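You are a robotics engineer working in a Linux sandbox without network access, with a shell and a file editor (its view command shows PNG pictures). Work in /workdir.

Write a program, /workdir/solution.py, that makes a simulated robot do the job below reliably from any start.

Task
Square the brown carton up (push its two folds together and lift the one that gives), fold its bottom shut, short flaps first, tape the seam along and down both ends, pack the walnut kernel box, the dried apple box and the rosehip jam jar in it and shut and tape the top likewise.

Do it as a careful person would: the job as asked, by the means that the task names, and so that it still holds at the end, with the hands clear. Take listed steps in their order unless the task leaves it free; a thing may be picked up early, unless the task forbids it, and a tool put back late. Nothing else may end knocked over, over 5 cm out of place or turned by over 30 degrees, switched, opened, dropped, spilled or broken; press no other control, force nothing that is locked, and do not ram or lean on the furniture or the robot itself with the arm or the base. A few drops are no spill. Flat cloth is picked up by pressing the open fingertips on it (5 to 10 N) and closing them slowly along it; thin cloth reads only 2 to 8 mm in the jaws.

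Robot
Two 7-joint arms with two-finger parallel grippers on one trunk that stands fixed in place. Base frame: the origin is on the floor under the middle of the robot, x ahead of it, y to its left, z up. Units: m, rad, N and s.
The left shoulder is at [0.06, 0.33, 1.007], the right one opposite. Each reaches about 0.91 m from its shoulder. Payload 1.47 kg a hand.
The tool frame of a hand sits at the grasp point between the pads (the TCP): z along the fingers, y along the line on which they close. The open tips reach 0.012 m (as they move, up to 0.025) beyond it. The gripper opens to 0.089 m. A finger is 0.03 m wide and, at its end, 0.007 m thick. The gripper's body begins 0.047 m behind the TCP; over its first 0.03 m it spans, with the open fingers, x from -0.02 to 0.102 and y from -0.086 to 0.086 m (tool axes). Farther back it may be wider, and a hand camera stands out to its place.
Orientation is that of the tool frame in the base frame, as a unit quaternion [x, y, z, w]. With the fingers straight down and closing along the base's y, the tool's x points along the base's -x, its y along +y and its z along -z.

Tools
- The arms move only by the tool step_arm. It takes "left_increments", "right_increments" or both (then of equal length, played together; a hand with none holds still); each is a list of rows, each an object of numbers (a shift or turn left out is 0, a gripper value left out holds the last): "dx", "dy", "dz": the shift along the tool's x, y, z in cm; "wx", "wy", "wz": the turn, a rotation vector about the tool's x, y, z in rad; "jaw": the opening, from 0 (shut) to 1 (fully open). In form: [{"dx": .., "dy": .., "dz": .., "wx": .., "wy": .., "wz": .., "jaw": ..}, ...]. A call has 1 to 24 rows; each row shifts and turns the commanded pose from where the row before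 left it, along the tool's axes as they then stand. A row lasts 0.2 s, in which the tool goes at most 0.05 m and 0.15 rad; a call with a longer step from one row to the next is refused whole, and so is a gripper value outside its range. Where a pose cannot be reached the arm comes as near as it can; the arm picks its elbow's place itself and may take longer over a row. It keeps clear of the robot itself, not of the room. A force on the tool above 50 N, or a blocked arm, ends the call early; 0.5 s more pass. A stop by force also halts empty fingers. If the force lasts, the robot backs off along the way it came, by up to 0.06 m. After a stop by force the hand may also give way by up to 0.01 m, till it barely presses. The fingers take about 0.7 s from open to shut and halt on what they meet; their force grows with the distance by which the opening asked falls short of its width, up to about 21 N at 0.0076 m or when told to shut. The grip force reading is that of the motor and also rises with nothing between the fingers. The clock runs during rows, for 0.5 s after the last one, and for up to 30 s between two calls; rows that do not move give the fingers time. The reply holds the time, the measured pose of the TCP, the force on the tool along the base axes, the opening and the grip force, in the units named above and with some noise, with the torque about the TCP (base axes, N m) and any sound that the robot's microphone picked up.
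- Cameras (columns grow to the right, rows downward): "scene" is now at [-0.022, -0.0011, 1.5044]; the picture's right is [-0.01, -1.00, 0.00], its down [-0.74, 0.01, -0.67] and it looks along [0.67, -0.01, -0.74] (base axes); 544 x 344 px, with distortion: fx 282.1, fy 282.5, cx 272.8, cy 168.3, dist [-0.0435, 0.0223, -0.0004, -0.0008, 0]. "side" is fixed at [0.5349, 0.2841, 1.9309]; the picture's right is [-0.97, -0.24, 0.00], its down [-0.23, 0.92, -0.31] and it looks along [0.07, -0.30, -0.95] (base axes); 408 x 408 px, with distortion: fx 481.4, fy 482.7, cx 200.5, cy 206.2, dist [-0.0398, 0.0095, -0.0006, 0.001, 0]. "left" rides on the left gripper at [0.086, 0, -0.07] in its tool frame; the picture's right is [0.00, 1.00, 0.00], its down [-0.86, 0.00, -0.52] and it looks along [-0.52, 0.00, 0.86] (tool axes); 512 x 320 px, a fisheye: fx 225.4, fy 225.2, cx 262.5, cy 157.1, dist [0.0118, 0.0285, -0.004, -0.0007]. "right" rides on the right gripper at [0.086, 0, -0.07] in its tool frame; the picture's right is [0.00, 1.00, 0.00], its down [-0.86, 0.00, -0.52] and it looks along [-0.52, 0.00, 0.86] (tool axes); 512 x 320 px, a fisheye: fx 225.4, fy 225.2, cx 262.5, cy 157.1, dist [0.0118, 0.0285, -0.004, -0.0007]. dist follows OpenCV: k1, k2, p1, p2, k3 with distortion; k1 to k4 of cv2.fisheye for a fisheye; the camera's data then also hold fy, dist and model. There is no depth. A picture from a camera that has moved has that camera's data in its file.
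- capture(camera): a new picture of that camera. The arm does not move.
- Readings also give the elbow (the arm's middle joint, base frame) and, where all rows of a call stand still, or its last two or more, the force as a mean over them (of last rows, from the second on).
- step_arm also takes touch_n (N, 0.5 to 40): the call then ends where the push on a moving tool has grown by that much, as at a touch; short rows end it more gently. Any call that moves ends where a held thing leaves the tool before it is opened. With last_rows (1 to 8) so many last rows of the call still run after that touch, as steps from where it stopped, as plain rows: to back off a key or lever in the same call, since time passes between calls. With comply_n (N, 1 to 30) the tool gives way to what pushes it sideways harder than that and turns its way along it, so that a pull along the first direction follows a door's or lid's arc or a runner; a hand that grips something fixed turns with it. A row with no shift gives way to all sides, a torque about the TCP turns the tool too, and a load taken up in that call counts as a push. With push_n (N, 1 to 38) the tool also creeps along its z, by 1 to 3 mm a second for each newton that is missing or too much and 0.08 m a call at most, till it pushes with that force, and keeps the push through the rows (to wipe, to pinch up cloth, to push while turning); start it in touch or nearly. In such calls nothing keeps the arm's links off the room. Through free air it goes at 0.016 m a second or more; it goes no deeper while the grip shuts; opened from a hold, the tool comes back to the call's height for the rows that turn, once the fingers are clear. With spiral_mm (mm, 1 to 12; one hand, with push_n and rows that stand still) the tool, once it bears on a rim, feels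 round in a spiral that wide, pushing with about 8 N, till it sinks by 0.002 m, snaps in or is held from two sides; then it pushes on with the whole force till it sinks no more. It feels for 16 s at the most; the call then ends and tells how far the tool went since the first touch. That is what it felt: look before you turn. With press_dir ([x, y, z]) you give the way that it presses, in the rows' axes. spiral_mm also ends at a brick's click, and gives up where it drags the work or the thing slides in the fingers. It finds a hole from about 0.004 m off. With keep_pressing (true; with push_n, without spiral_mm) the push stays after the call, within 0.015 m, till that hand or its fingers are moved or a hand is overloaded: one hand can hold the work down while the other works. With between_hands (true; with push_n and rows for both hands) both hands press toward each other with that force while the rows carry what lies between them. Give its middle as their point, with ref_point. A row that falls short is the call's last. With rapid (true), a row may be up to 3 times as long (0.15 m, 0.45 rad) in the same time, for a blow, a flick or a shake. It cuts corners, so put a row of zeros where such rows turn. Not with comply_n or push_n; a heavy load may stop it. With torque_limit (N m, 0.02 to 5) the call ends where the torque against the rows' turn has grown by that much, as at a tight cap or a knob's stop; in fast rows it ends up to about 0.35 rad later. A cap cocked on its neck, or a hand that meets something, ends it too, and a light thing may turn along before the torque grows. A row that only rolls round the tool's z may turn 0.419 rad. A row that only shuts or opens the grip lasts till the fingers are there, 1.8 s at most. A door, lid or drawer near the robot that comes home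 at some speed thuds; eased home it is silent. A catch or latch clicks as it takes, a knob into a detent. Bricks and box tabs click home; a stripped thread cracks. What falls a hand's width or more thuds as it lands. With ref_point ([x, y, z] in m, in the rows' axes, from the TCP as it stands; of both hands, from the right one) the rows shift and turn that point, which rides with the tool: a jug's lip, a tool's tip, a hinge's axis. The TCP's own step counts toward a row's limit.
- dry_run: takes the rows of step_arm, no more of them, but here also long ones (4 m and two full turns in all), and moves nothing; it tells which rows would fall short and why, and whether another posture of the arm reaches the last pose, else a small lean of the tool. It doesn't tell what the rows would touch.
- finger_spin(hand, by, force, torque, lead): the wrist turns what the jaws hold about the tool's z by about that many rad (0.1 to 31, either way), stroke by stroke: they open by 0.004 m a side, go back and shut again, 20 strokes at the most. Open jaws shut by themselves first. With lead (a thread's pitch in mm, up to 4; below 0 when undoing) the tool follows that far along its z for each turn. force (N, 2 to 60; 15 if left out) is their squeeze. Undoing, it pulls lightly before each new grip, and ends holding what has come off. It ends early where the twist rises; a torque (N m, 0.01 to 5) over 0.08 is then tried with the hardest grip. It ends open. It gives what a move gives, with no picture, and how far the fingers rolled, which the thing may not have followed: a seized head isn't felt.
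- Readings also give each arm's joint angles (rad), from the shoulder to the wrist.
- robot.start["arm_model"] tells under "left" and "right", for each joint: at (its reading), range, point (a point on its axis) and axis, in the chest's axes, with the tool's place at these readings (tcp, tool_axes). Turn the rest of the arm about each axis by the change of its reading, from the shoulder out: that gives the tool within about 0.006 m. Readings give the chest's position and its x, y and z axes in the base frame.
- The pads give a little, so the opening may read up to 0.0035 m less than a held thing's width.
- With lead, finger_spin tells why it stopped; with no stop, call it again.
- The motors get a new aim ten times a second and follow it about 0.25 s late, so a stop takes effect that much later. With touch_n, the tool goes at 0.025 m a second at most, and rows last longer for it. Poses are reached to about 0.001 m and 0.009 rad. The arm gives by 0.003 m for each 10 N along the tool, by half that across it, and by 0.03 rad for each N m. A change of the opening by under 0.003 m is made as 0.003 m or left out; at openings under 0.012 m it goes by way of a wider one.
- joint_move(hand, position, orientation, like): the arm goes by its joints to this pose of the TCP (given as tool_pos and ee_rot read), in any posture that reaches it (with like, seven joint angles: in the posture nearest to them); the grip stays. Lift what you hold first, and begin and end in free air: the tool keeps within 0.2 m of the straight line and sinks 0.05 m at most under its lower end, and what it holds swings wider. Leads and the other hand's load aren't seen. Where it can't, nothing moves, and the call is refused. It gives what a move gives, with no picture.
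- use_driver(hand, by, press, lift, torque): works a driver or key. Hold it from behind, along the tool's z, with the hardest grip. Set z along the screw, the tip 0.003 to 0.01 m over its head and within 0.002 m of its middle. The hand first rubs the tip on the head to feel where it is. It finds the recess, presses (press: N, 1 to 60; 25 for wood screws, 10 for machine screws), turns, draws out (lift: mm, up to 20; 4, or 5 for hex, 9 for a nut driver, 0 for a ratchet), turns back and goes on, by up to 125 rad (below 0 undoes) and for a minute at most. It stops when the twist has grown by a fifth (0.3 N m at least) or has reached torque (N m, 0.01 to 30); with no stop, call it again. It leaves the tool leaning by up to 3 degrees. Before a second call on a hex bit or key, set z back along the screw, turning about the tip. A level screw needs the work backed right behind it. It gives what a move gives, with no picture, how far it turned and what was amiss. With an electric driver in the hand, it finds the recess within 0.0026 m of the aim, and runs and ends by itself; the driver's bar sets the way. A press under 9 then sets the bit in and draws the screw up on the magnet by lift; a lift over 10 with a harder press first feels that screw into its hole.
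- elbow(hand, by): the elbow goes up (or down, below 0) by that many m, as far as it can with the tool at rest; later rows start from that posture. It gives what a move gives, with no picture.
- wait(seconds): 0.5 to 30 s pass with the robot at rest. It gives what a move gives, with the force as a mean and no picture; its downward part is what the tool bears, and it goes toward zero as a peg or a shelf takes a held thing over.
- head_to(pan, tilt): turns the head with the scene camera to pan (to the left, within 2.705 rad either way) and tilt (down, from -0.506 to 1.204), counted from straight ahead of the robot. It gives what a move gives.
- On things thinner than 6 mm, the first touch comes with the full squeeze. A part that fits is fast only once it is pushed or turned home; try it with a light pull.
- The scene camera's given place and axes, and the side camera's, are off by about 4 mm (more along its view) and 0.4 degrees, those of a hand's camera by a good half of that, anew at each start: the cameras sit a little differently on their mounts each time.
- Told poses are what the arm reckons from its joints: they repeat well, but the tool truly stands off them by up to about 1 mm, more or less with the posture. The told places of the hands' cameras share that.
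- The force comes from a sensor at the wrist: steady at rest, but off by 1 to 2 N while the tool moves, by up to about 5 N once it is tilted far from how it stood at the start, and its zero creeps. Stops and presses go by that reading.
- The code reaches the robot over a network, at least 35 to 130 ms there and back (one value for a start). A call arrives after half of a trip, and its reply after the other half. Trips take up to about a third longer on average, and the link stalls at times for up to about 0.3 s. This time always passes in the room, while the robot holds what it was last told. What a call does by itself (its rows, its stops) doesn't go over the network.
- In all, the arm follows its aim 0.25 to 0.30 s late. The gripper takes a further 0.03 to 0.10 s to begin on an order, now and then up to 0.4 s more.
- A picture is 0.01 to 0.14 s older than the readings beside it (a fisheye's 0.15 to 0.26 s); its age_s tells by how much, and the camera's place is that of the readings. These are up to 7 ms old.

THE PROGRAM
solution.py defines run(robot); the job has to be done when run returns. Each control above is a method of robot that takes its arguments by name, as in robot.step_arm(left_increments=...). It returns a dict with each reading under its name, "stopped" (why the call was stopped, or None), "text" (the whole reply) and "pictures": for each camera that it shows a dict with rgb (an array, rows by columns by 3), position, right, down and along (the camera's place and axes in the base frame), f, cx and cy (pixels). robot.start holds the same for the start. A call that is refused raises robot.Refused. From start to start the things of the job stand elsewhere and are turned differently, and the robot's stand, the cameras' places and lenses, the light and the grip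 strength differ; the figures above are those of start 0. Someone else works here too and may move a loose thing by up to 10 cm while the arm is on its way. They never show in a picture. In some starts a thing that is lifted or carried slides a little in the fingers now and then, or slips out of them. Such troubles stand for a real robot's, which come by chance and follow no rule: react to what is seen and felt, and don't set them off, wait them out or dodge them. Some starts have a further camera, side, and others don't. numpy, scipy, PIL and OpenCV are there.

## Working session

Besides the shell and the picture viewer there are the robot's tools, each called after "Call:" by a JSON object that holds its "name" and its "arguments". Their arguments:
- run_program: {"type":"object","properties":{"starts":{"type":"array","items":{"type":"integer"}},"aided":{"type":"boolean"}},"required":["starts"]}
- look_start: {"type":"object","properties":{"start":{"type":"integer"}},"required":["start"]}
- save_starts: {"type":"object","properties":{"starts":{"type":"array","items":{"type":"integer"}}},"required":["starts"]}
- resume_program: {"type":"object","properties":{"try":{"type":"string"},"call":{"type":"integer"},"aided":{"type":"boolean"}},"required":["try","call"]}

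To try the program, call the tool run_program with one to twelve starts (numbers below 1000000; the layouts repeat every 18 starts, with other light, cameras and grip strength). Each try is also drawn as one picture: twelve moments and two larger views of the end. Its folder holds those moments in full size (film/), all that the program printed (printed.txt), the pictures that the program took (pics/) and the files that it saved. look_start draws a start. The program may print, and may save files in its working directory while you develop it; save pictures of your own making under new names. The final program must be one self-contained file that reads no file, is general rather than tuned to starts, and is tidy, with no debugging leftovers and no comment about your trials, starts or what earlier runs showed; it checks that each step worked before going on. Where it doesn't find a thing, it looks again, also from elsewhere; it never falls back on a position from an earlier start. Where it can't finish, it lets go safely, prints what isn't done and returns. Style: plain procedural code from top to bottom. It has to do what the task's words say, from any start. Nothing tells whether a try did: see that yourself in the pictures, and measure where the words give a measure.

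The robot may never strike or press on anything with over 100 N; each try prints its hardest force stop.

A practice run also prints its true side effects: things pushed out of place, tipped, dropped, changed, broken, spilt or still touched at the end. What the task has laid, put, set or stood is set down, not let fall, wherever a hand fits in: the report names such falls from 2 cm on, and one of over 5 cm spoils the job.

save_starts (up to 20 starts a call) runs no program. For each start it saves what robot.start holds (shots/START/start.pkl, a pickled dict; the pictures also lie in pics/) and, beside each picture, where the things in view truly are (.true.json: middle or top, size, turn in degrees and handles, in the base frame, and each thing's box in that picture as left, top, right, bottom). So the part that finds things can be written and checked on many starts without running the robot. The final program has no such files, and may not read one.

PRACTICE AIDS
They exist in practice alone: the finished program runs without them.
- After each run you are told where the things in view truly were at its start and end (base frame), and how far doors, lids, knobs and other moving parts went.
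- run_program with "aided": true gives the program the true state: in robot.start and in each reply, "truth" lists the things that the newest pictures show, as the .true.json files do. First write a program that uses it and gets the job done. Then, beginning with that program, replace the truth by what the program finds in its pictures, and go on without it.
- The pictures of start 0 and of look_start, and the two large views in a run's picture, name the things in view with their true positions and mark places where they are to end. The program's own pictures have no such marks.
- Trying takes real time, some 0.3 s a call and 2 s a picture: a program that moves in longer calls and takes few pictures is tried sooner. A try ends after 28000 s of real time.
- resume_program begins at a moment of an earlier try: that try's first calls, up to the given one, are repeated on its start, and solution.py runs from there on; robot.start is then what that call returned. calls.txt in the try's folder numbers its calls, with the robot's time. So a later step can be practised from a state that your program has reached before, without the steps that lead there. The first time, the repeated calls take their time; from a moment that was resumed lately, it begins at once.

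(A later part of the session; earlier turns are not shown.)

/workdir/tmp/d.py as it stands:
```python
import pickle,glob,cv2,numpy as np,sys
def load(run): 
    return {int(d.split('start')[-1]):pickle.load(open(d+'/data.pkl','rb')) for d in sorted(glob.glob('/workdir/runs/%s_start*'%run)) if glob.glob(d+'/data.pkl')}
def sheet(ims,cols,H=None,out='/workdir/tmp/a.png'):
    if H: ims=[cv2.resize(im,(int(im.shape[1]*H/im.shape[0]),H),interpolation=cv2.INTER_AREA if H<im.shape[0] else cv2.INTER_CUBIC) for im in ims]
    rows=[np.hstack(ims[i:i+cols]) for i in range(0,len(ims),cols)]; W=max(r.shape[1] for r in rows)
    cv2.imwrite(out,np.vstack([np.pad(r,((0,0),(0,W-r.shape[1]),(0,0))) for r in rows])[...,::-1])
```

Call:
{"name": "run_program", "arguments": {"starts": [85,86,87,88,89,90,91,92,93,94]}}

```text
start 85: the program ran to its end; ended at 881 s after 472 calls; force stops 0; side effects: none; picture: runs/106_start85/film.png
truly, at the start (base frame, m): brown carton middle [0.652, -0.193, 0.742], turned -72.0 degrees; walnut kernel box middle [0.712, 0.088, 0.769], turned -12.0 degrees; brown carton inside top [0.612, -0.206, 0.813], turned -72.0 degrees; dried apple box middle [0.693, -0.005, 0.767], turned -6.0 degrees; rosehip jam jar middle [0.731, 0.178, 0.781], turned -2.0 degrees; brown carton left bottom flap middle [0.567, -0.189, 0.748], turned to 0.0 degrees (shut 90.0, open 0.0); brown carton front bottom flap middle [0.572, -0.219, 0.742], turned to 0.0 degrees (shut 90.0, open 0.0); brown carton left wall middle [0.643, -0.164, 0.748], turned to 2.0 degrees (shut 90.0, open 0.0); brown carton back bottom flap middle [0.617, -0.352, 0.751], turned to 0.0 degrees (shut 90.0, open 0.0); produce board middle [0.711, 0.085, 0.744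], turned -12.0 degrees; brown carton back wall middle [0.696, -0.325, 0.751], turned to 178.0 degrees (shut 90.0, open 0.0); brown carton left top flap middle [0.718, -0.139, 0.748], turned to 0.0 degrees (shut 90.0, open 0.0); brown carton front top flap middle [0.732, -0.166, 0.742], turned to 0.0 degrees (shut 90.0, open 0.0)
truly, at the end (base frame, m): brown carton middle [0.648, -0.146, 0.79], turned -38.0 degrees; walnut kernel box middle [0.662, -0.254, 0.767], turned -125.0 degrees; brown carton inside top [0.604, -0.203, 0.748], turned -38.0 degrees; dried apple box middle [0.549, -0.165, 0.765], turned -128.0 degrees; rosehip jam jar middle [0.609, -0.209, 0.777], turned -161.0 degrees; brown carton right top flap middle [0.658, -0.246, 0.834], turned to 90.0 degrees (shut 90.0, open 0.0); brown carton back top flap middle [0.586, -0.235, 0.838], turned to 90.1 degrees (shut 90.0, open 0.0); brown carton front top flap middle [0.626, -0.175, 0.838], turned to 90.3 degrees (shut 90.0, open 0.0); brown carton right wall middle [0.687, -0.267, 0.79], turned to 87.7 degrees (shut 90.0, open 0.0); brown carton left top flap middle [0.555, -0.163, 0.834], turned to 90.0 degrees (shut 90.0, open 0.0); brown carton back wall middle [0.565, -0.263, 0.79], turned to 92.3 degrees (shut 90.0, open 0.0); brown carton left wall middle [0.526, -0.143, 0.79], turned to 87.7 degrees (shut 90.0, open 0.0); brown carton back bottom flap middle [0.586, -0.235, 0.742], turned to 90.0 degrees (shut 90.0, open 0.0); brown carton front bottom flap middle [0.626, -0.175, 0.742], turned to 90.0 degrees (shut 90.0, open 0.0); brown carton left bottom flap middle [0.555, -0.163, 0.745], turned to 89.7 degrees (shut 90.0, open 0.0); blue tape gun middle [0.743, -0.555, 0.769], turned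 -17.0 degrees
truly, parts that move: brown carton left bottom flap turns from 90 (shut) to 0 (open) degrees: 0 at the start, 0 to 117.8 on the way, 89.7 at the end; brown carton front bottom flap turns from 90 (shut) to 0 (open) degrees: 0 at the start, -1.4 to 90.3 on the way, 90 at the end; brown carton left wall turns from 90 (shut) to 0 (open) degrees: 2 at the start, 2 to 135 on the way, 87.7 at the end; brown carton back bottom flap turns from 90 (shut) to 0 (open) degrees: 0 at the start, -1.6 to 90.3 on the way, 90 at the end; brown carton back wall turns from 90 (shut) to 0 (open) degrees: 178 at the start, 45 to 178 on the way, 92.3 at the end; brown carton left top flap turns from 90 (shut) to 0 (open) degrees: 0 at the start, -1.4 to 115.8 on the way, 90 at the end; brown carton front top flap turns from 90 (shut) to 0 (open) degrees: 0 at the start, -0.3 to 90.3 on the way, 90.3 at the end; brown carton back top flap turns from 90 (shut) to 0 (open) degrees: 0 at the start, -108.1 to 90.3 on the way, 90.1 at the end
The carton is packed and taped.

start 86: the program ran to its end; ended at 881 s after 489 calls; force stops 0; side effects: none; picture: runs/106_start86/film.png
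truly, at the start (base frame, m): walnut kernel box middle [0.65, 0.152, 0.769], turned -28.0 degrees; brown carton inside top [0.604, -0.123, 0.813], turned -89.0 degrees; dried apple box middle [0.606, 0.067, 0.767], turned -22.0 degrees; rosehip jam jar middle [0.693, 0.233, 0.781], turned -18.0 degrees; brown carton back bottom flap middle [0.565, -0.264, 0.751], turned to 0.0 degrees (shut 90.0, open 0.0); brown carton front bottom flap middle [0.562, -0.124, 0.742], turned to 0.0 degrees (shut 90.0, open 0.0); brown carton left bottom flap middle [0.565, -0.094, 0.748], turned to 0.0 degrees (shut 90.0, open 0.0); brown carton back wall middle [0.649, -0.262, 0.751], turned to 178.0 degrees (shut 90.0, open 0.0); brown carton left wall middle [0.645, -0.092, 0.748], turned to 2.0 degrees (shut 90.0, open 0.0); produce board middle [0.649, 0.149, 0.744], turned -28.0 degrees; brown carton back top flap middle [0.733, -0.26, 0.751], turned to 0.0 degrees (shut 90.0, open 0.0); brown carton left top flap middle [0.725, -0.09, 0.748], turned to 0.0 degrees (shut 90.0, open 0.0); brown carton front top flap middle [0.73, -0.12, 0.742], turned to 0.0 degrees (shut 90.0, open 0.0)
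truly, at the end (base frame, m): brown carton middle [0.654, -0.145, 0.79], turned -37.0 degrees; walnut kernel box middle [0.669, -0.253, 0.767], turned -125.0 degrees; brown carton inside top [0.611, -0.202, 0.748], turned -37.0 degrees; dried apple box middle [0.554, -0.167, 0.765], turned -127.0 degrees; rosehip jam jar middle [0.618, -0.209, 0.777], turned -136.0 degrees; brown carton right top flap middle [0.665, -0.244, 0.834], turned to 90.0 degrees (shut 90.0, open 0.0); brown carton back top flap middle [0.593, -0.234, 0.838], turned to 90.1 degrees (shut 90.0, open 0.0); brown carton front top flap middle [0.633, -0.173, 0.838], turned to 90.3 degrees (shut 90.0, open 0.0); brown carton right wall middle [0.694, -0.265, 0.79], turned to 87.7 degrees (shut 90.0, open 0.0); brown carton left top flap middle [0.561, -0.162, 0.834], turned to 90.0 degrees (shut 90.0, open 0.0); brown carton back wall middle [0.572, -0.262, 0.79], turned to 92.3 degrees (shut 90.0, open 0.0); brown carton left wall middle [0.532, -0.142, 0.79], turned to 87.7 degrees (shut 90.0, open 0.0); brown carton back bottom flap middle [0.593, -0.234, 0.742], turned to 90.0 degrees (shut 90.0, open 0.0); brown carton front bottom flap middle [0.633, -0.173, 0.742], turned to 90.0 degrees (shut 90.0, open 0.0); brown carton left bottom flap middle [0.561, -0.162, 0.745], turned to 89.7 degrees (shut 90.0, open 0.0); blue tape gun middle [0.716, -0.511, 0.769], turned -1.0 degrees
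truly, parts that move: brown carton back bottom flap turns from 90 (shut) to 0 (open) degrees: 0 at the start, -1.6 to 90.3 on the way, 90 at the end; brown carton front bottom flap turns from 90 (shut) to 0 (open) degrees: 0 at the start, -1.4 to 90.3 on the way, 90 at the end; brown carton left bottom flap turns from 90 (shut) to 0 (open) degrees: 0 at the start, 0 to 118.3 on the way, 89.7 at the end; brown carton back wall turns from 90 (shut) to 0 (open) degrees: 178 at the start, 45 to 178 on the way, 92.3 at the end; brown carton left wall turns from 90 (shut) to 0 (open) degrees: 2 at the start, 2 to 135 on the way, 87.7 at the end; brown carton back top flap turns from 90 (shut) to 0 (open) degrees: 0 at the start, -107.9 to 90.3 on the way, 90.1 at the end; brown carton left top flap turns from 90 (shut) to 0 (open) degrees: 0 at the start, -0.7 to 116.9 on the way, 90 at the end; brown carton front top flap turns from 90 (shut) to 0 (open) degrees: 0 at the start, -0.7 to 90.3 on the way, 90.3 at the end
Trying again, because the left fingertips did not get down beside the fold.
The carton is packed and taped.

start 87: the program ran to its end; ended at 880 s after 465 calls; force stops 0; side effects: none; picture: runs/106_start87/film.png
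truly, at the start (base frame, m): brown carton middle [0.625, -0.196, 0.742], turned -79.0 degrees; walnut kernel box middle [0.769, 0.103, 0.769], turned -26.0 degrees; brown carton inside top [0.584, -0.204, 0.813], turned -79.0 degrees; dried apple box middle [0.728, 0.017, 0.767], turned -20.0 degrees; rosehip jam jar middle [0.808, 0.186, 0.781], turned -15.0 degrees; brown carton front bottom flap middle [0.543, -0.212, 0.742], turned to 0.0 degrees (shut 90.0, open 0.0); brown carton back bottom flap middle [0.57, -0.35, 0.751], turned to 0.0 degrees (shut 90.0, open 0.0); brown carton left bottom flap middle [0.541, -0.182, 0.748], turned to 0.0 degrees (shut 90.0, open 0.0); brown carton left wall middle [0.619, -0.167, 0.748], turned to 2.0 degrees (shut 90.0, open 0.0); brown carton back wall middle [0.652, -0.334, 0.751], turned to 178.0 degrees (shut 90.0, open 0.0); brown carton left top flap middle [0.698, -0.151, 0.748], turned to 0.0 degrees (shut 90.0, open 0.0); brown carton front top flap middle [0.707, -0.18, 0.742], turned to 0.0 degrees (shut 90.0, open 0.0); brown carton back top flap middle [0.734, -0.317, 0.751], turned to 0.0 degrees (shut 90.0, open 0.0); blue tape gun middle [0.696, -0.521, 0.769], turned 20.0 degrees
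truly, at the end (base frame, m): brown carton middle [0.652, -0.145, 0.79], turned -38.0 degrees; walnut kernel box middle [0.668, -0.249, 0.767], turned -126.0 degrees; brown carton inside top [0.608, -0.201, 0.748], turned -38.0 degrees; dried apple box middle [0.551, -0.161, 0.765], turned -126.0 degrees; rosehip jam jar middle [0.622, -0.194, 0.775], turned -132.0 degrees; brown carton right top flap middle [0.661, -0.245, 0.834], turned to 90.0 degrees (shut 90.0, open 0.0); brown carton back top flap middle [0.59, -0.233, 0.838], turned to 90.1 degrees (shut 90.0, open 0.0); brown carton front top flap middle [0.63, -0.173, 0.838], turned to 90.3 degrees (shut 90.0, open 0.0); brown carton right wall middle [0.69, -0.266, 0.79], turned to 87.8 degrees (shut 90.0, open 0.0); brown carton left top flap middle [0.558, -0.161, 0.834], turned to 90.0 degrees (shut 90.0, open 0.0); brown carton back wall middle [0.568, -0.261, 0.79], turned to 92.2 degrees (shut 90.0, open 0.0); brown carton left wall middle [0.529, -0.141, 0.79], turned to 87.8 degrees (shut 90.0, open 0.0); brown carton back bottom flap middle [0.59, -0.233, 0.742], turned to 90.0 degrees (shut 90.0, open 0.0); brown carton front bottom flap middle [0.63, -0.173, 0.742], turned to 90.0 degrees (shut 90.0, open 0.0); brown carton left bottom flap middle [0.558, -0.161, 0.745], turned to 89.7 degrees (shut 90.0, open 0.0); blue tape gun middle [0.687, -0.526, 0.769], turned 19.0 degrees
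truly, parts that move: brown carton front bottom flap turns from 90 (shut) to 0 (open) degrees: 0 at the start, -1.4 to 90.3 on the way, 90 at the end; brown carton back bottom flap turns from 90 (shut) to 0 (open) degrees: 0 at the start, -1.6 to 90.4 on the way, 90 at the end; brown carton left bottom flap turns from 90 (shut) to 0 (open) degrees: 0 at the start, 0 to 119.5 on the way, 89.7 at the end; brown carton left wall turns from 90 (shut) to 0 (open) degrees: 2 at the start, 2 to 135 on the way, 87.8 at the end; brown carton back wall turns from 90 (shut) to 0 (open) degrees: 178 at the start, 45 to 178 on the way, 92.2 at the end; brown carton left top flap turns from 90 (shut) to 0 (open) degrees: 0 at the start, -2.6 to 116.8 on the way, 90 at the end; brown carton front top flap turns from 90 (shut) to 0 (open) degrees: 0 at the start, -0.8 to 90.3 on the way, 90.3 at the end; brown carton back top flap turns from 90 (shut) to 0 (open) degrees: 0 at the start, -107.5 to 90.3 on the way, 90.1 at the end
The carton is packed and taped.

start 88: the program ran to its end; ended at 953 s after 493 calls; force stops 0; side effects: none; picture: runs/106_start88/film.png
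truly, at the start (base frame, m): brown carton middle [0.628, -0.192, 0.742], turned -84.0 degrees; walnut kernel box middle [0.773, 0.086, 0.769], turned 13.0 degrees; brown carton inside top [0.586, -0.197, 0.813], turned -84.0 degrees; dried apple box middle [0.796, -0.006, 0.767], turned 19.0 degrees; rosehip jam jar middle [0.752, 0.176, 0.781], turned 23.0 degrees; brown carton back bottom flap middle [0.56, -0.341, 0.751], turned to 0.0 degrees (shut 90.0, open 0.0); brown carton front bottom flap middle [0.544, -0.202, 0.742], turned to 0.0 degrees (shut 90.0, open 0.0); brown carton left bottom flap middle [0.545, -0.171, 0.748], turned to 0.0 degrees (shut 90.0, open 0.0); brown carton back wall middle [0.643, -0.331, 0.751], turned to 178.0 degrees (shut 90.0, open 0.0); brown carton left wall middle [0.624, -0.162, 0.748], turned to 2.0 degrees (shut 90.0, open 0.0); brown carton back top flap middle [0.727, -0.322, 0.751], turned to 0.0 degrees (shut 90.0, open 0.0); brown carton front top flap middle [0.711, -0.183, 0.742], turned to 0.0 degrees (shut 90.0, open 0.0); brown carton left top flap middle [0.704, -0.153, 0.748], turned to 0.0 degrees (shut 90.0, open 0.0); produce board middle [0.774, 0.083, 0.744], turned 13.0 degrees
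truly, at the end (base frame, m): brown carton middle [0.645, -0.14, 0.79], turned -38.0 degrees; walnut kernel box middle [0.661, -0.244, 0.767], turned -126.0 degrees; brown carton inside top [0.601, -0.197, 0.748], turned -38.0 degrees; dried apple box middle [0.549, -0.161, 0.765], turned -128.0 degrees; rosehip jam jar middle [0.607, -0.201, 0.777], turned -43.0 degrees; brown carton right top flap middle [0.655, -0.24, 0.834], turned to 90.0 degrees (shut 90.0, open 0.0); brown carton back top flap middle [0.583, -0.228, 0.838], turned to 90.1 degrees (shut 90.0, open 0.0); brown carton front top flap middle [0.623, -0.168, 0.838], turned to 90.3 degrees (shut 90.0, open 0.0); brown carton right wall middle [0.683, -0.261, 0.79], turned to 87.8 degrees (shut 90.0, open 0.0); brown carton left top flap middle [0.552, -0.157, 0.834], turned to 90.0 degrees (shut 90.0, open 0.0); brown carton back wall middle [0.561, -0.257, 0.79], turned to 92.2 degrees (shut 90.0, open 0.0); brown carton left wall middle [0.523, -0.136, 0.79], turned to 87.8 degrees (shut 90.0, open 0.0); brown carton back bottom flap middle [0.583, -0.228, 0.742], turned to 90.0 degrees (shut 90.0, open 0.0); brown carton front bottom flap middle [0.623, -0.168, 0.742], turned to 90.0 degrees (shut 90.0, open 0.0); brown carton left bottom flap middle [0.552, -0.157, 0.745], turned to 89.7 degrees (shut 90.0, open 0.0)
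truly, parts that move: brown carton back bottom flap turns from 90 (shut) to 0 (open) degrees: 0 at the start, -1.6 to 90.3 on the way, 90 at the end; brown carton front bottom flap turns from 90 (shut) to 0 (open) degrees: 0 at the start, -1.4 to 90.3 on the way, 90 at the end; brown carton left bottom flap turns from 90 (shut) to 0 (open) degrees: 0 at the start, 0 to 119.5 on the way, 89.7 at the end; brown carton back wall turns from 90 (shut) to 0 (open) degrees: 178 at the start, 45 to 178 on the way, 92.2 at the end; brown carton left wall turns from 90 (shut) to 0 (open) degrees: 2 at the start, 2 to 135 on the way, 87.8 at the end; brown carton back top flap turns from 90 (shut) to 0 (open) degrees: 0 at the start, -107.7 to 90.3 on the way, 90.1 at the end; brown carton front top flap turns from 90 (shut) to 0 (open) degrees: 0 at the start, -0.2 to 90.3 on the way, 90.3 at the end; brown carton left top flap turns from 90 (shut) to 0 (open) degrees: 0 at the start, 0 to 117.2 on the way, 90 at the end
The carton is packed and taped.

start 89: the program ran to its end; ended at 918 s after 500 calls; force stops 0; side effects: none; picture: runs/106_start89/film.png
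truly, at the start (base frame, m): brown carton middle [0.663, -0.15, 0.742], turned -84.0 degrees; walnut kernel box middle [0.704, 0.094, 0.769], turned 114.0 degrees; brown carton inside top [0.621, -0.154, 0.813], turned -84.0 degrees; dried apple box middle [0.791, 0.132, 0.767], turned 119.0 degrees; rosehip jam jar middle [0.62, 0.057, 0.781], turned 124.0 degrees; brown carton left bottom flap middle [0.581, -0.127, 0.748], turned to 0.0 degrees (shut 90.0, open 0.0); brown carton front bottom flap middle [0.58, -0.158, 0.742], turned to 0.0 degrees (shut 90.0, open 0.0); brown carton back bottom flap middle [0.593, -0.297, 0.751], turned to 0.0 degrees (shut 90.0, open 0.0); brown carton left wall middle [0.66, -0.12, 0.748], turned to 2.0 degrees (shut 90.0, open 0.0); brown carton back wall middle [0.677, -0.289, 0.751], turned to 178.0 degrees (shut 90.0, open 0.0); brown carton left top flap middle [0.74, -0.112, 0.748], turned to 0.0 degrees (shut 90.0, open 0.0); brown carton front top flap middle [0.747, -0.142, 0.742], turned to 0.0 degrees (shut 90.0, open 0.0); brown carton back top flap middle [0.76, -0.281, 0.751], turned to 0.0 degrees (shut 90.0, open 0.0)
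truly, at the end (base frame, m): brown carton middle [0.65, -0.141, 0.79], turned -37.0 degrees; walnut kernel box middle [0.666, -0.246, 0.767], turned 55.0 degrees; brown carton inside top [0.606, -0.198, 0.748], turned -37.0 degrees; dried apple box middle [0.554, -0.164, 0.765], turned 53.0 degrees; rosehip jam jar middle [0.615, -0.206, 0.777], turned 21.0 degrees; brown carton right top flap middle [0.66, -0.241, 0.834], turned to 90.0 degrees (shut 90.0, open 0.0); brown carton back top flap middle [0.588, -0.23, 0.838], turned to 90.2 degrees (shut 90.0, open 0.0); brown carton front top flap middle [0.628, -0.17, 0.838], turned to 90.3 degrees (shut 90.0, open 0.0); brown carton right wall middle [0.689, -0.262, 0.79], turned to 87.8 degrees (shut 90.0, open 0.0); brown carton left top flap middle [0.557, -0.159, 0.834], turned to 90.0 degrees (shut 90.0, open 0.0); brown carton back wall middle [0.567, -0.259, 0.79], turned to 92.2 degrees (shut 90.0, open 0.0); brown carton left wall middle [0.527, -0.138, 0.79], turned to 87.8 degrees (shut 90.0, open 0.0); brown carton back bottom flap middle [0.589, -0.23, 0.742], turned to 89.9 degrees (shut 90.0, open 0.0); brown carton front bottom flap middle [0.628, -0.17, 0.742], turned to 89.9 degrees (shut 90.0, open 0.0); brown carton left bottom flap middle [0.557, -0.159, 0.746], turned to 89.7 degrees (shut 90.0, open 0.0); blue tape gun middle [0.705, -0.54, 0.769], turned 16.0 degrees
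truly, parts that move: brown carton left bottom flap turns from 90 (shut) to 0 (open) degrees: 0 at the start, 0 to 119.2 on the way, 89.7 at the end; brown carton front bottom flap turns from 90 (shut) to 0 (open) degrees: 0 at the start, -1.5 to 90.3 on the way, 89.9 at the end; brown carton back bottom flap turns from 90 (shut) to 0 (open) degrees: 0 at the start, -1.6 to 90.3 on the way, 89.9 at the end; brown carton left wall turns from 90 (shut) to 0 (open) degrees: 2 at the start, 2 to 135 on the way, 87.8 at the end; brown carton back wall turns from 90 (shut) to 0 (open) degrees: 178 at the start, 45 to 178 on the way, 92.2 at the end; brown carton left top flap turns from 90 (shut) to 0 (open) degrees: 0 at the start, 0 to 118.1 on the way, 90 at the end; brown carton front top flap turns from 90 (shut) to 0 (open) degrees: 0 at the start, -0.5 to 90.3 on the way, 90.3 at the end; brown carton back top flap turns from 90 (shut) to 0 (open) degrees: 0 at the start, -108.1 to 90.3 on the way, 90.2 at the end
Trying again, because the walnut kernel box is no longer where it was.
The carton is packed and taped.

start 90: the program ran to its end; ended at 873 s after 470 calls; force stops 0; side effects: none; picture: runs/106_start90/film.png
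truly, at the start (base frame, m): brown carton middle [0.674, -0.18, 0.742], turned -90.0 degrees; walnut kernel box middle [0.626, 0.177, 0.769], turned -15.0 degrees; brown carton inside top [0.632, -0.18, 0.813], turned -90.0 degrees; dried apple box middle [0.601, 0.085, 0.767], turned -10.0 degrees; rosehip jam jar middle [0.65, 0.266, 0.781], turned -5.0 degrees; brown carton left bottom flap middle [0.595, -0.15, 0.748], turned to 0.0 degrees (shut 90.0, open 0.0); brown carton front bottom flap middle [0.591, -0.18, 0.742], turned to 0.0 degrees (shut 90.0, open 0.0); brown carton back bottom flap middle [0.591, -0.32, 0.751], turned to 0.0 degrees (shut 90.0, open 0.0); brown carton left wall middle [0.674, -0.15, 0.748], turned to 2.0 degrees (shut 90.0, open 0.0); brown carton back wall middle [0.674, -0.32, 0.751], turned to 178.0 degrees (shut 90.0, open 0.0)
truly, at the end (base frame, m): brown carton middle [0.653, -0.145, 0.79], turned -37.0 degrees; walnut kernel box middle [0.668, -0.252, 0.767], turned -125.0 degrees; brown carton inside top [0.61, -0.202, 0.748], turned -37.0 degrees; dried apple box middle [0.553, -0.167, 0.765], turned -126.0 degrees; rosehip jam jar middle [0.617, -0.206, 0.777], turned -172.0 degrees; brown carton right top flap middle [0.664, -0.245, 0.834], turned to 90.0 degrees (shut 90.0, open 0.0); brown carton back top flap middle [0.592, -0.234, 0.838], turned to 90.2 degrees (shut 90.0, open 0.0); brown carton front top flap middle [0.631, -0.173, 0.838], turned to 90.3 degrees (shut 90.0, open 0.0); brown carton right wall middle [0.693, -0.265, 0.79], turned to 87.8 degrees (shut 90.0, open 0.0); brown carton left top flap middle [0.56, -0.162, 0.834], turned to 90.0 degrees (shut 90.0, open 0.0); brown carton back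 wall middle [0.57, -0.262, 0.79], turned to 92.2 degrees (shut 90.0, open 0.0); brown carton left wall middle [0.531, -0.142, 0.79], turned to 87.8 degrees (shut 90.0, open 0.0); brown carton back bottom flap middle [0.592, -0.234, 0.742], turned to 90.0 degrees (shut 90.0, open 0.0); brown carton front bottom flap middle [0.631, -0.173, 0.742], turned to 90.0 degrees (shut 90.0, open 0.0); brown carton left bottom flap middle [0.56, -0.162, 0.745], turned to 89.7 degrees (shut 90.0, open 0.0); blue tape gun middle [0.722, -0.514, 0.769], turned -1.0 degrees
truly, parts that move: brown carton left bottom flap turns from 90 (shut) to 0 (open) degrees: 0 at the start, 0 to 119.6 on the way, 89.7 at the end; brown carton front bottom flap turns from 90 (shut) to 0 (open) degrees: 0 at the start, -1.4 to 90.3 on the way, 90 at the end; brown carton back bottom flap turns from 90 (shut) to 0 (open) degrees: 0 at the start, -1.7 to 90.3 on the way, 90 at the end; brown carton left wall turns from 90 (shut) to 0 (open) degrees: 2 at the start, 2 to 135 on the way, 87.8 at the end; brown carton back wall turns from 90 (shut) to 0 (open) degrees: 178 at the start, 45 to 178 on the way, 92.2 at the end; brown carton back top flap turns from 90 (shut) to 0 (open) degrees: 0 at the start, -107.5 to 90.3 on the way, 90.2 at the end; brown carton front top flap turns from 90 (shut) to 0 (open) degrees: 0 at the start, -0.6 to 90.3 on the way, 90.3 at the end; brown carton left top flap turns from 90 (shut) to 0 (open) degrees: 0 at the start, -0.9 to 115.6 on the way, 90 at the end
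The carton is packed and taped.

start 91: the program ran to its end; ended at 890 s after 472 calls; force stops 0; side effects: none; picture: runs/106_start91/film.png
truly, at the start (base frame, m): brown carton middle [0.655, -0.252, 0.742], turned -67.0 degrees; walnut kernel box middle [0.689, 0.058, 0.769], turned 137.0 degrees; brown carton inside top [0.616, -0.268, 0.813], turned -67.0 degrees; dried apple box middle [0.754, 0.128, 0.767], turned 142.0 degrees; rosehip jam jar middle [0.626, -0.009, 0.781], turned 147.0 degrees; brown carton left bottom flap middle [0.569, -0.255, 0.748], turned to 0.0 degrees (shut 90.0, open 0.0); brown carton front bottom flap middle [0.577, -0.284, 0.742], turned to 0.0 degrees (shut 90.0, open 0.0); brown carton left wall middle [0.643, -0.224, 0.748], turned to 2.0 degrees (shut 90.0, open 0.0)
truly, at the end (base frame, m): brown carton middle [0.647, -0.142, 0.79], turned -38.0 degrees; walnut kernel box middle [0.661, -0.249, 0.767], turned 54.0 degrees; brown carton inside top [0.603, -0.199, 0.748], turned -38.0 degrees; dried apple box middle [0.547, -0.157, 0.765], turned 54.0 degrees; rosehip jam jar middle [0.61, -0.205, 0.777], turned -176.0 degrees; brown carton right top flap middle [0.657, -0.242, 0.834], turned to 90.0 degrees (shut 90.0, open 0.0); brown carton back top flap middle [0.585, -0.231, 0.838], turned to 90.2 degrees (shut 90.0, open 0.0); brown carton front top flap middle [0.625, -0.17, 0.838], turned to 90.3 degrees (shut 90.0, open 0.0); brown carton right wall middle [0.685, -0.263, 0.79], turned to 87.7 degrees (shut 90.0, open 0.0); brown carton left top flap middle [0.554, -0.159, 0.834], turned to 90.0 degrees (shut 90.0, open 0.0); brown carton back wall middle [0.563, -0.259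, 0.79], turned to 92.3 degrees (shut 90.0, open 0.0); brown carton left wall middle [0.525, -0.138, 0.79], turned to 87.7 degrees (shut 90.0, open 0.0); brown carton back bottom flap middle [0.585, -0.231, 0.742], turned to 90.0 degrees (shut 90.0, open 0.0); brown carton front bottom flap middle [0.625, -0.17, 0.742], turned to 90.0 degrees (shut 90.0, open 0.0); brown carton left bottom flap middle [0.554, -0.159, 0.745], turned to 89.7 degrees (shut 90.0, open 0.0); carton leaflet middle [1.018, -0.232, 0.873], turned -84.0 degrees
truly, parts that move: brown carton left bottom flap turns from 90 (shut) to 0 (open) degrees: 0 at the start, 0 to 118.9 on the way, 89.7 at the end; brown carton front bottom flap turns from 90 (shut) to 0 (open) degrees: 0 at the start, -1.4 to 90.3 on the way, 90 at the end; brown carton left wall turns from 90 (shut) to 0 (open) degrees: 2 at the start, 2 to 135 on the way, 87.7 at the end; brown carton back bottom flap turns from 90 (shut) to 0 (open) degrees: 0 at the start, -1.6 to 90.3 on the way, 90 at the end; brown carton back wall turns from 90 (shut) to 0 (open) degrees: 178 at the start, 45 to 178 on the way, 92.3 at the end; brown carton back top flap turns from 90 (shut) to 0 (open) degrees: 0 at the start, -108 to 90.3 on the way, 90.2 at the end; brown carton front top flap turns from 90 (shut) to 0 (open) degrees: 0 at the start, -0.4 to 90.3 on the way, 90.3 at the end; brown carton left top flap turns from 90 (shut) to 0 (open) degrees: 0 at the start, -1.5 to 116 on the way, 90 at the end
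The carton is packed and taped.

start 92: the program ran to its end; ended at 877 s after 480 calls; force stops 0; side effects: none; picture: runs/106_start92/film.png
truly, at the start (base frame, m): walnut kernel box middle [0.598, 0.237, 0.769], turned 0.0 degrees; brown carton inside top [0.632, -0.13, 0.813], turned -90.0 degrees; dried apple box middle [0.598, 0.142, 0.767], turned 5.0 degrees; rosehip jam jar middle [0.598, 0.329, 0.781], turned 10.0 degrees; brown carton left bottom flap middle [0.595, -0.1, 0.748], turned to 0.0 degrees (shut 90.0, open 0.0); brown carton front bottom flap middle [0.591, -0.13, 0.742], turned to 0.0 degrees (shut 90.0, open 0.0); produce board middle [0.598, 0.234, 0.744], turned 0.0 degrees; brown carton back bottom flap middle [0.591, -0.27, 0.751], turned to 0.0 degrees (shut 90.0, open 0.0); brown carton left wall middle [0.674, -0.1, 0.748], turned to 2.0 degrees (shut 90.0, open 0.0); brown carton back wall middle [0.674, -0.27, 0.751], turned to 178.0 degrees (shut 90.0, open 0.0); brown carton left top flap middle [0.754, -0.1, 0.748], turned to 0.0 degrees (shut 90.0, open 0.0); brown carton front top flap middle [0.758, -0.13, 0.742], turned to 0.0 degrees (shut 90.0, open 0.0); brown carton back top flap middle [0.758, -0.27, 0.751], turned to 0.0 degrees (shut 90.0, open 0.0)
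truly, at the end (base frame, m): brown carton middle [0.657, -0.145, 0.79], turned -37.0 degrees; walnut kernel box middle [0.672, -0.253, 0.767], turned -124.0 degrees; brown carton inside top [0.614, -0.203, 0.748], turned -37.0 degrees; dried apple box middle [0.559, -0.171, 0.765], turned -125.0 degrees; rosehip jam jar middle [0.622, -0.209, 0.777], turned -161.0 degrees; brown carton right top flap middle [0.668, -0.245, 0.834], turned to 90.0 degrees (shut 90.0, open 0.0); brown carton back top flap middle [0.596, -0.235, 0.838], turned to 90.2 degrees (shut 90.0, open 0.0); brown carton front top flap middle [0.635, -0.174, 0.838], turned to 90.3 degrees (shut 90.0, open 0.0); brown carton right wall middle [0.698, -0.265, 0.79], turned to 87.8 degrees (shut 90.0, open 0.0); brown carton left top flap middle [0.563, -0.164, 0.834], turned to 90.0 degrees (shut 90.0, open 0.0); brown carton back wall middle [0.575, -0.264, 0.79], turned to 92.2 degrees (shut 90.0, open 0.0); brown carton left wall middle [0.534, -0.144, 0.79], turned to 87.8 degrees (shut 90.0, open 0.0); brown carton back bottom flap middle [0.596, -0.235, 0.742], turned to 90.0 degrees (shut 90.0, open 0.0); brown carton front bottom flap middle [0.635, -0.174, 0.742], turned to 90.0 degrees (shut 90.0, open 0.0); blue tape gun middle [0.718, -0.465, 0.769], turned -1.0 degrees; brown carton left bottom flap middle [0.563, -0.164, 0.745], turned to 89.7 degrees (shut 90.0, open 0.0)
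truly, parts that move: brown carton left bottom flap turns from 90 (shut) to 0 (open) degrees: 0 at the start, 0 to 118.6 on the way, 89.7 at the end; brown carton front bottom flap turns from 90 (shut) to 0 (open) degrees: 0 at the start, -1.4 to 90.3 on the way, 90 at the end; brown carton back bottom flap turns from 90 (shut) to 0 (open) degrees: 0 at the start, -1.8 to 90.3 on the way, 90 at the end; brown carton left wall turns from 90 (shut) to 0 (open) degrees: 2 at the start, 2 to 135 on the way, 87.8 at the end; brown carton back wall turns from 90 (shut) to 0 (open) degrees: 178 at the start, 45 to 178 on the way, 92.2 at the end; brown carton left top flap turns from 90 (shut) to 0 (open) degrees: 0 at the start, 0 to 117.5 on the way, 90 at the end; brown carton front top flap turns from 90 (shut) to 0 (open) degrees: 0 at the start, -1 to 90.3 on the way, 90.3 at the end; brown carton back top flap turns from 90 (shut) to 0 (open) degrees: 0 at the start, -107.8 to 90.3 on the way, 90.2 at the end
The carton is packed and taped.

start 93: the program ran to its end; ended at 901 s after 478 calls; force stops 0; side effects: none; picture: runs/106_start93/film.png
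truly, at the start (base frame, m): brown carton middle [0.642, -0.224, 0.742], turned -78.0 degrees; walnut kernel box middle [0.756, 0.144, 0.769], turned -5.0 degrees; brown carton inside top [0.601, -0.232, 0.813], turned -78.0 degrees; dried apple box middle [0.747, 0.049, 0.767], turned 0.0 degrees; rosehip jam jar middle [0.764, 0.236, 0.781], turned 5.0 degrees; brown carton left bottom flap middle [0.558, -0.21, 0.748], turned to 0.0 degrees (shut 90.0, open 0.0); brown carton front bottom flap middle [0.56, -0.241, 0.742], turned to 0.0 degrees (shut 90.0, open 0.0); brown carton back bottom flap middle [0.588, -0.378, 0.751], turned to 0.0 degrees (shut 90.0, open 0.0); brown carton left wall middle [0.636, -0.194, 0.748], turned to 2.0 degrees (shut 90.0, open 0.0); brown carton back wall middle [0.67, -0.361, 0.751], turned to 178.0 degrees (shut 90.0, open 0.0)
truly, at the end (base frame, m): brown carton middle [0.647, -0.143, 0.79], turned -37.0 degrees; walnut kernel box middle [0.662, -0.249, 0.767], turned -125.0 degrees; brown carton inside top [0.603, -0.2, 0.748], turned -37.0 degrees; dried apple box middle [0.548, -0.163, 0.765], turned -128.0 degrees; rosehip jam jar middle [0.609, -0.211, 0.777], turned 114.0 degrees; brown carton right top flap middle [0.657, -0.243, 0.834], turned to 90.0 degrees (shut 90.0, open 0.0); brown carton back top flap middle [0.585, -0.232, 0.838], turned to 90.1 degrees (shut 90.0, open 0.0); brown carton front top flap middle [0.625, -0.171, 0.838], turned to 90.3 degrees (shut 90.0, open 0.0); brown carton right wall middle [0.686, -0.263, 0.79], turned to 87.7 degrees (shut 90.0, open 0.0); brown carton left top flap middle [0.553, -0.16, 0.834], turned to 90.0 degrees (shut 90.0, open 0.0); brown carton back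 wall middle [0.564, -0.26, 0.79], turned to 92.3 degrees (shut 90.0, open 0.0); brown carton left wall middle [0.524, -0.14, 0.79], turned to 87.7 degrees (shut 90.0, open 0.0); brown carton back bottom flap middle [0.585, -0.232, 0.742], turned to 90.0 degrees (shut 90.0, open 0.0); brown carton front bottom flap middle [0.625, -0.171, 0.742], turned to 90.0 degrees (shut 90.0, open 0.0); brown carton left bottom flap middle [0.553, -0.16, 0.745], turned to 89.7 degrees (shut 90.0, open 0.0); blue tape gun middle [0.715, -0.551, 0.769], turned 17.0 degrees
truly, parts that move: brown carton left bottom flap turns from 90 (shut) to 0 (open) degrees: 0 at the start, 0 to 119.6 on the way, 89.7 at the end; brown carton front bottom flap turns from 90 (shut) to 0 (open) degrees: 0 at the start, -1.5 to 90.3 on the way, 90 at the end; brown carton back bottom flap turns from 90 (shut) to 0 (open) degrees: 0 at the start, -1.5 to 90.4 on the way, 90 at the end; brown carton left wall turns from 90 (shut) to 0 (open) degrees: 2 at the start, 2 to 135 on the way, 87.7 at the end; brown carton back wall turns from 90 (shut) to 0 (open) degrees: 178 at the start, 45 to 178 on the way, 92.3 at the end; brown carton back top flap turns from 90 (shut) to 0 (open) degrees: 0 at the start, -107.9 to 90.4 on the way, 90.1 at the end; brown carton front top flap turns from 90 (shut) to 0 (open) degrees: 0 at the start, -0.7 to 90.3 on the way, 90.3 at the end; brown carton left top flap turns from 90 (shut) to 0 (open) degrees: 0 at the start, -1.5 to 116.3 on the way, 90 at the end
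The carton is packed and taped.

start 94: the program ran to its end; ended at 919 s after 480 calls; force stops 0; side effects: none; picture: runs/106_start94/film.png
truly, at the start (base frame, m): brown carton middle [0.643, -0.194, 0.742], turned -84.0 degrees; walnut kernel box middle [0.707, 0.196, 0.769], turned 2.0 degrees; brown carton inside top [0.601, -0.198, 0.813], turned -84.0 degrees; dried apple box middle [0.71, 0.101, 0.767], turned 7.0 degrees; rosehip jam jar middle [0.704, 0.288, 0.781], turned 12.0 degrees; brown carton left bottom flap middle [0.56, -0.172, 0.748], turned to 0.0 degrees (shut 90.0, open 0.0); brown carton front bottom flap middle [0.56, -0.203, 0.742], turned to 0.0 degrees (shut 90.0, open 0.0); brown carton back bottom flap middle [0.574, -0.342, 0.751], turned to 0.0 degrees (shut 90.0, open 0.0); brown carton left wall middle [0.64, -0.164, 0.748], turned to 2.0 degrees (shut 90.0, open 0.0); brown carton back wall middle [0.657, -0.333, 0.751], turned to 178.0 degrees (shut 90.0, open 0.0); produce board middle [0.707, 0.193, 0.744], turned 2.0 degrees; brown carton left top flap middle [0.719, -0.156, 0.748], turned to 0.0 degrees (shut 90.0, open 0.0); brown carton front top flap middle [0.726, -0.185, 0.742], turned to 0.0 degrees (shut 90.0, open 0.0); brown carton back top flap middle [0.741, -0.325, 0.751], turned to 0.0 degrees (shut 90.0, open 0.0)
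truly, at the end (base frame, m): brown carton middle [0.652, -0.144, 0.79], turned -38.0 degrees; walnut kernel box middle [0.669, -0.246, 0.767], turned -126.0 degrees; brown carton inside top [0.608, -0.201, 0.748], turned -38.0 degrees; dried apple box middle [0.551, -0.16, 0.765], turned 54.0 degrees; rosehip jam jar middle [0.614, -0.204, 0.777], turned 24.0 degrees; brown carton right top flap middle [0.661, -0.244, 0.834], turned to 90.0 degrees (shut 90.0, open 0.0); brown carton back top flap middle [0.59, -0.232, 0.838], turned to 90.1 degrees (shut 90.0, open 0.0); brown carton front top flap middle [0.63, -0.172, 0.838], turned to 90.3 degrees (shut 90.0, open 0.0); brown carton right wall middle [0.69, -0.265, 0.79], turned to 87.8 degrees (shut 90.0, open 0.0); brown carton left top flap middle [0.558, -0.161, 0.834], turned to 90.0 degrees (shut 90.0, open 0.0); brown carton back wall middle [0.568, -0.26, 0.79], turned to 92.2 degrees (shut 90.0, open 0.0); brown carton left wall middle [0.529, -0.14, 0.79], turned to 87.8 degrees (shut 90.0, open 0.0); brown carton back bottom flap middle [0.59, -0.232, 0.742], turned to 90.0 degrees (shut 90.0, open 0.0); brown carton front bottom flap middle [0.63, -0.172, 0.742], turned to 90.0 degrees (shut 90.0, open 0.0); brown carton left bottom flap middle [0.558, -0.161, 0.745], turned to 89.7 degrees (shut 90.0, open 0.0); blue tape gun middle [0.726, -0.517, 0.769], turned 2.0 degrees
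truly, parts that move: brown carton left bottom flap turns from 90 (shut) to 0 (open) degrees: 0 at the start, 0 to 119.8 on the way, 89.7 at the end; brown carton front bottom flap turns from 90 (shut) to 0 (open) degrees: 0 at the start, -1.1 to 90.3 on the way, 90 at the end; brown carton back bottom flap turns from 90 (shut) to 0 (open) degrees: 0 at the start, -1.6 to 90.3 on the way, 90 at the end; brown carton left wall turns from 90 (shut) to 0 (open) degrees: 2 at the start, 2 to 135 on the way, 87.8 at the end; brown carton back wall turns from 90 (shut) to 0 (open) degrees: 178 at the start, 45 to 178 on the way, 92.2 at the end; brown carton left top flap turns from 90 (shut) to 0 (open) degrees: 0 at the start, -1.4 to 117.1 on the way, 90 at the end; brown carton front top flap turns from 90 (shut) to 0 (open) degrees: 0 at the start, -0.7 to 90.3 on the way, 90.3 at the end; brown carton back top flap turns from 90 (shut) to 0 (open) degrees: 0 at the start, -107.9 to 90.3 on the way, 90.1 at the end
The carton is packed and taped.
```

```bash
cd /workdir && cp solution.py tmp/clean_14a.py && ls runs/106_start85/pics | grep png | tr '\n' ' '; grep -n capture runs/106_start85/calls.txt | cut -c1-60 | tr '\n' ' ' | cut -c1-1500; cat tmp/q.py
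```

```text
000_left.png 000_right.png 000_scene.png 000_side.png 016_scene.png 021_right.png 031_left.png 032_right.png 076_left.png 082_left.png 096_left.png 105_left.png 106_right.png 114_left.png 115_right.png 140_left.png 141_right.png 144_right.png 149_right.png 153_right.png 158_right.png 160_left.png 166_right.png 174_right.png 196_right.png 222_right.png 231_left.png 232_right.png 242_left.png 243_right.png 252_left.png 253_right.png 264_left.png 265_right.png 278_left.png 281_left.png 283_left.png 289_left.png 294_left.png 308_left.png 316_left.png 321_left.png 323_left.png 327_left.png 332_left.png 346_left.png 354_left.png 359_left.png 364_left.png 370_left.png 383_left.png 399_left.png 400_right.png 406_left.png 407_right.png 430_left.png 431_right.png 434_right.png 438_right.png 442_right.png 446_right.png 448_left.png 454_right.png 464_right.png 485_right.png 509_right.png 519_left.png 520_right.png 13:13 16.2 s capture 17:17 23.9 s capture 25:25 37.0 s capture 26:26 37.8 s capture 60:60 103.0 s capture 65:65 110.7 s capture 76:76 131.1 s capture 84:84 143.9 s capture 85:85 144.7 s capture 91:91 159.7 s capture 92:92 160.4 s capture 113:113 198.2 s capture 114:114 198.9 s capture 117:117 203.0 s capture 121:121 210.5 s capture 125:125 216.4 s capture 129:129 227.9 s capture 131:131 230.4 s capture 136:136 239.3 s capture 143:143 251.1 s capture 162:162 293.2 s capture 185:185 347.4 s capture 194:194 360.7 s capture 195:195 361.4 s capture 204:204 374.8 s capture 205:205 375.6 s capture 213:213 395.7 s capture 214:214 396.4 s capture 224:224 412.6 s capture 225:225 413.4 s capture 237:237 439.9 s capture 240:240 445.9 s capture 242:242 448.1 s capture 247:247 454.7 s capture 252:252 464.5 s capture 265:265 488.1 s capture 272:272 506.9 s capture 277:277 514.0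 s capture 279:279 516.7 s capture 283:283 521.7 s capture 288:288 531.6 s capture 301:301 555.2 s capture 308:308 573.0 s capture 313:313 579.8 s capture 318:318 587.4 s capture 323:323 597.0 s capture 336:336 621.0 s capture 351:351 645.8 s capture 352:352 646.5 s capture 358:358 662.1 s capture 359:359 662.8 s capture 380:380 703.4 s capture 381:381 704.1 s capture 384:384 708.1 s capture 388:388 714.7 s capture 392:392 720.8 s capture 396:396 732.2 s capture 398:398 734.5 s capture 403:403 743.2 s capture 413:413 759.1 s capture 433:433 803.0 s capture 456:456 857.4 s capture 465:465 872.1 s capture 466:466 872.8 
import sys,cv2; sys.path.insert(0,'/workdir/tmp')
from d import *
# q.py RUN_start H cols name...
ims=[]
for n in sys.argv[4:]:
    im=cv2.imread('/workdir/runs/%s/pics/%s.png'%(sys.argv[1],n))[...,::-1].copy(); cv2.putText(im,n,(3,16),0,0.55,(255,255,0),1); ims.append(im)
sheet(ims,int(sys.argv[3]),int(sys.argv[2]))
```

```bash
cd /workdir && cat > tmp/ends.py <<'E'
import sys,cv2,glob,os,numpy as np
rows=[]
for d in sorted(glob.glob('/workdir/runs/%s_start*'%sys.argv[1]),key=lambda d:int(d.split('start')[-1])):
    names=sorted(os.path.basename(p)[:-4] for p in glob.glob(d+'/pics/*.png'))
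    pairs=[(a,b) for a,b in zip(names,names[1:]) if a.endswith('left') and b.endswith('right') and int(b[:3])==int(a[:3])+1]
    if len(pairs)<9: continue
    ims=[]
    for n in (*pairs[-8],*pairs[-1]):
        im=cv2.imread('%s/pics/%s.png'%(d,n))[0:270,130:400]; im=cv2.resize(im,(160,160),interpolation=cv2.INTER_AREA)
        im=np.clip(im*min(2.0,110/np.median(im)),0,255).astype(np.uint8); ims.append(im)
    cv2.putText(ims[0],d.split('start')[-1],(3,16),0,0.55,(0,255,255),1)
    rows.append(np.hstack(ims))
if len(rows)%2: rows.append(0*rows[0])
cv2.imwrite('/workdir/tmp/a.png',np.vstack([np.hstack(rows[i:i+2]) for i in range(0,len(rows),2)]))
E
python3 tmp/ends.py 106
```

```text
(no output)
```

View /workdir/tmp/a.png

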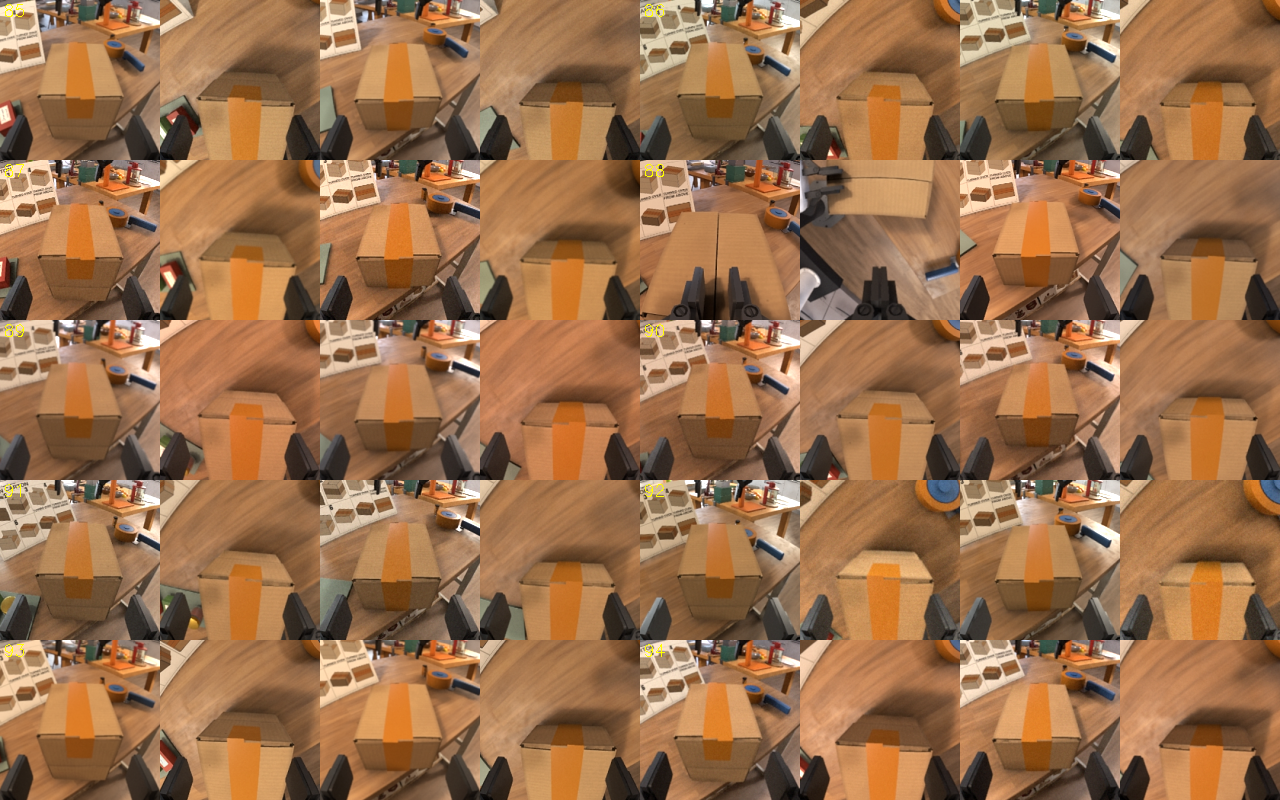

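```bash
cd /workdir && ls runs/106_start88/pics | grep png | sed -n 18,36p | tr '\n' ' '; sed -i 's/int(b\[:3\])==int(a\[:3\])+1\]/int(b[:3])==int(a[:3])+1]\n    if len(sys.argv)>2: print(d,[a[:3] for a,b in pairs])/' tmp/ends.py; python3 tmp/ends.py 106 v | grep 88
```

```text
145_right.png 150_right.png 154_right.png 159_right.png 161_left.png 167_right.png 180_right.png 204_right.png 230_right.png 240_left.png 241_right.png 250_left.png 252_right.png 261_left.png 262_right.png 272_left.png 273_right.png 286_left.png 290_left.png /workdir/runs/106_start88 ['031', '107', '116', '141', '240', '261', '272', '422', '430', '453', '542']
```

```bash
cd /workdir && python3 tmp/q.py 106_start88 240 2 240_left 241_right
```

```text
(no output)
```

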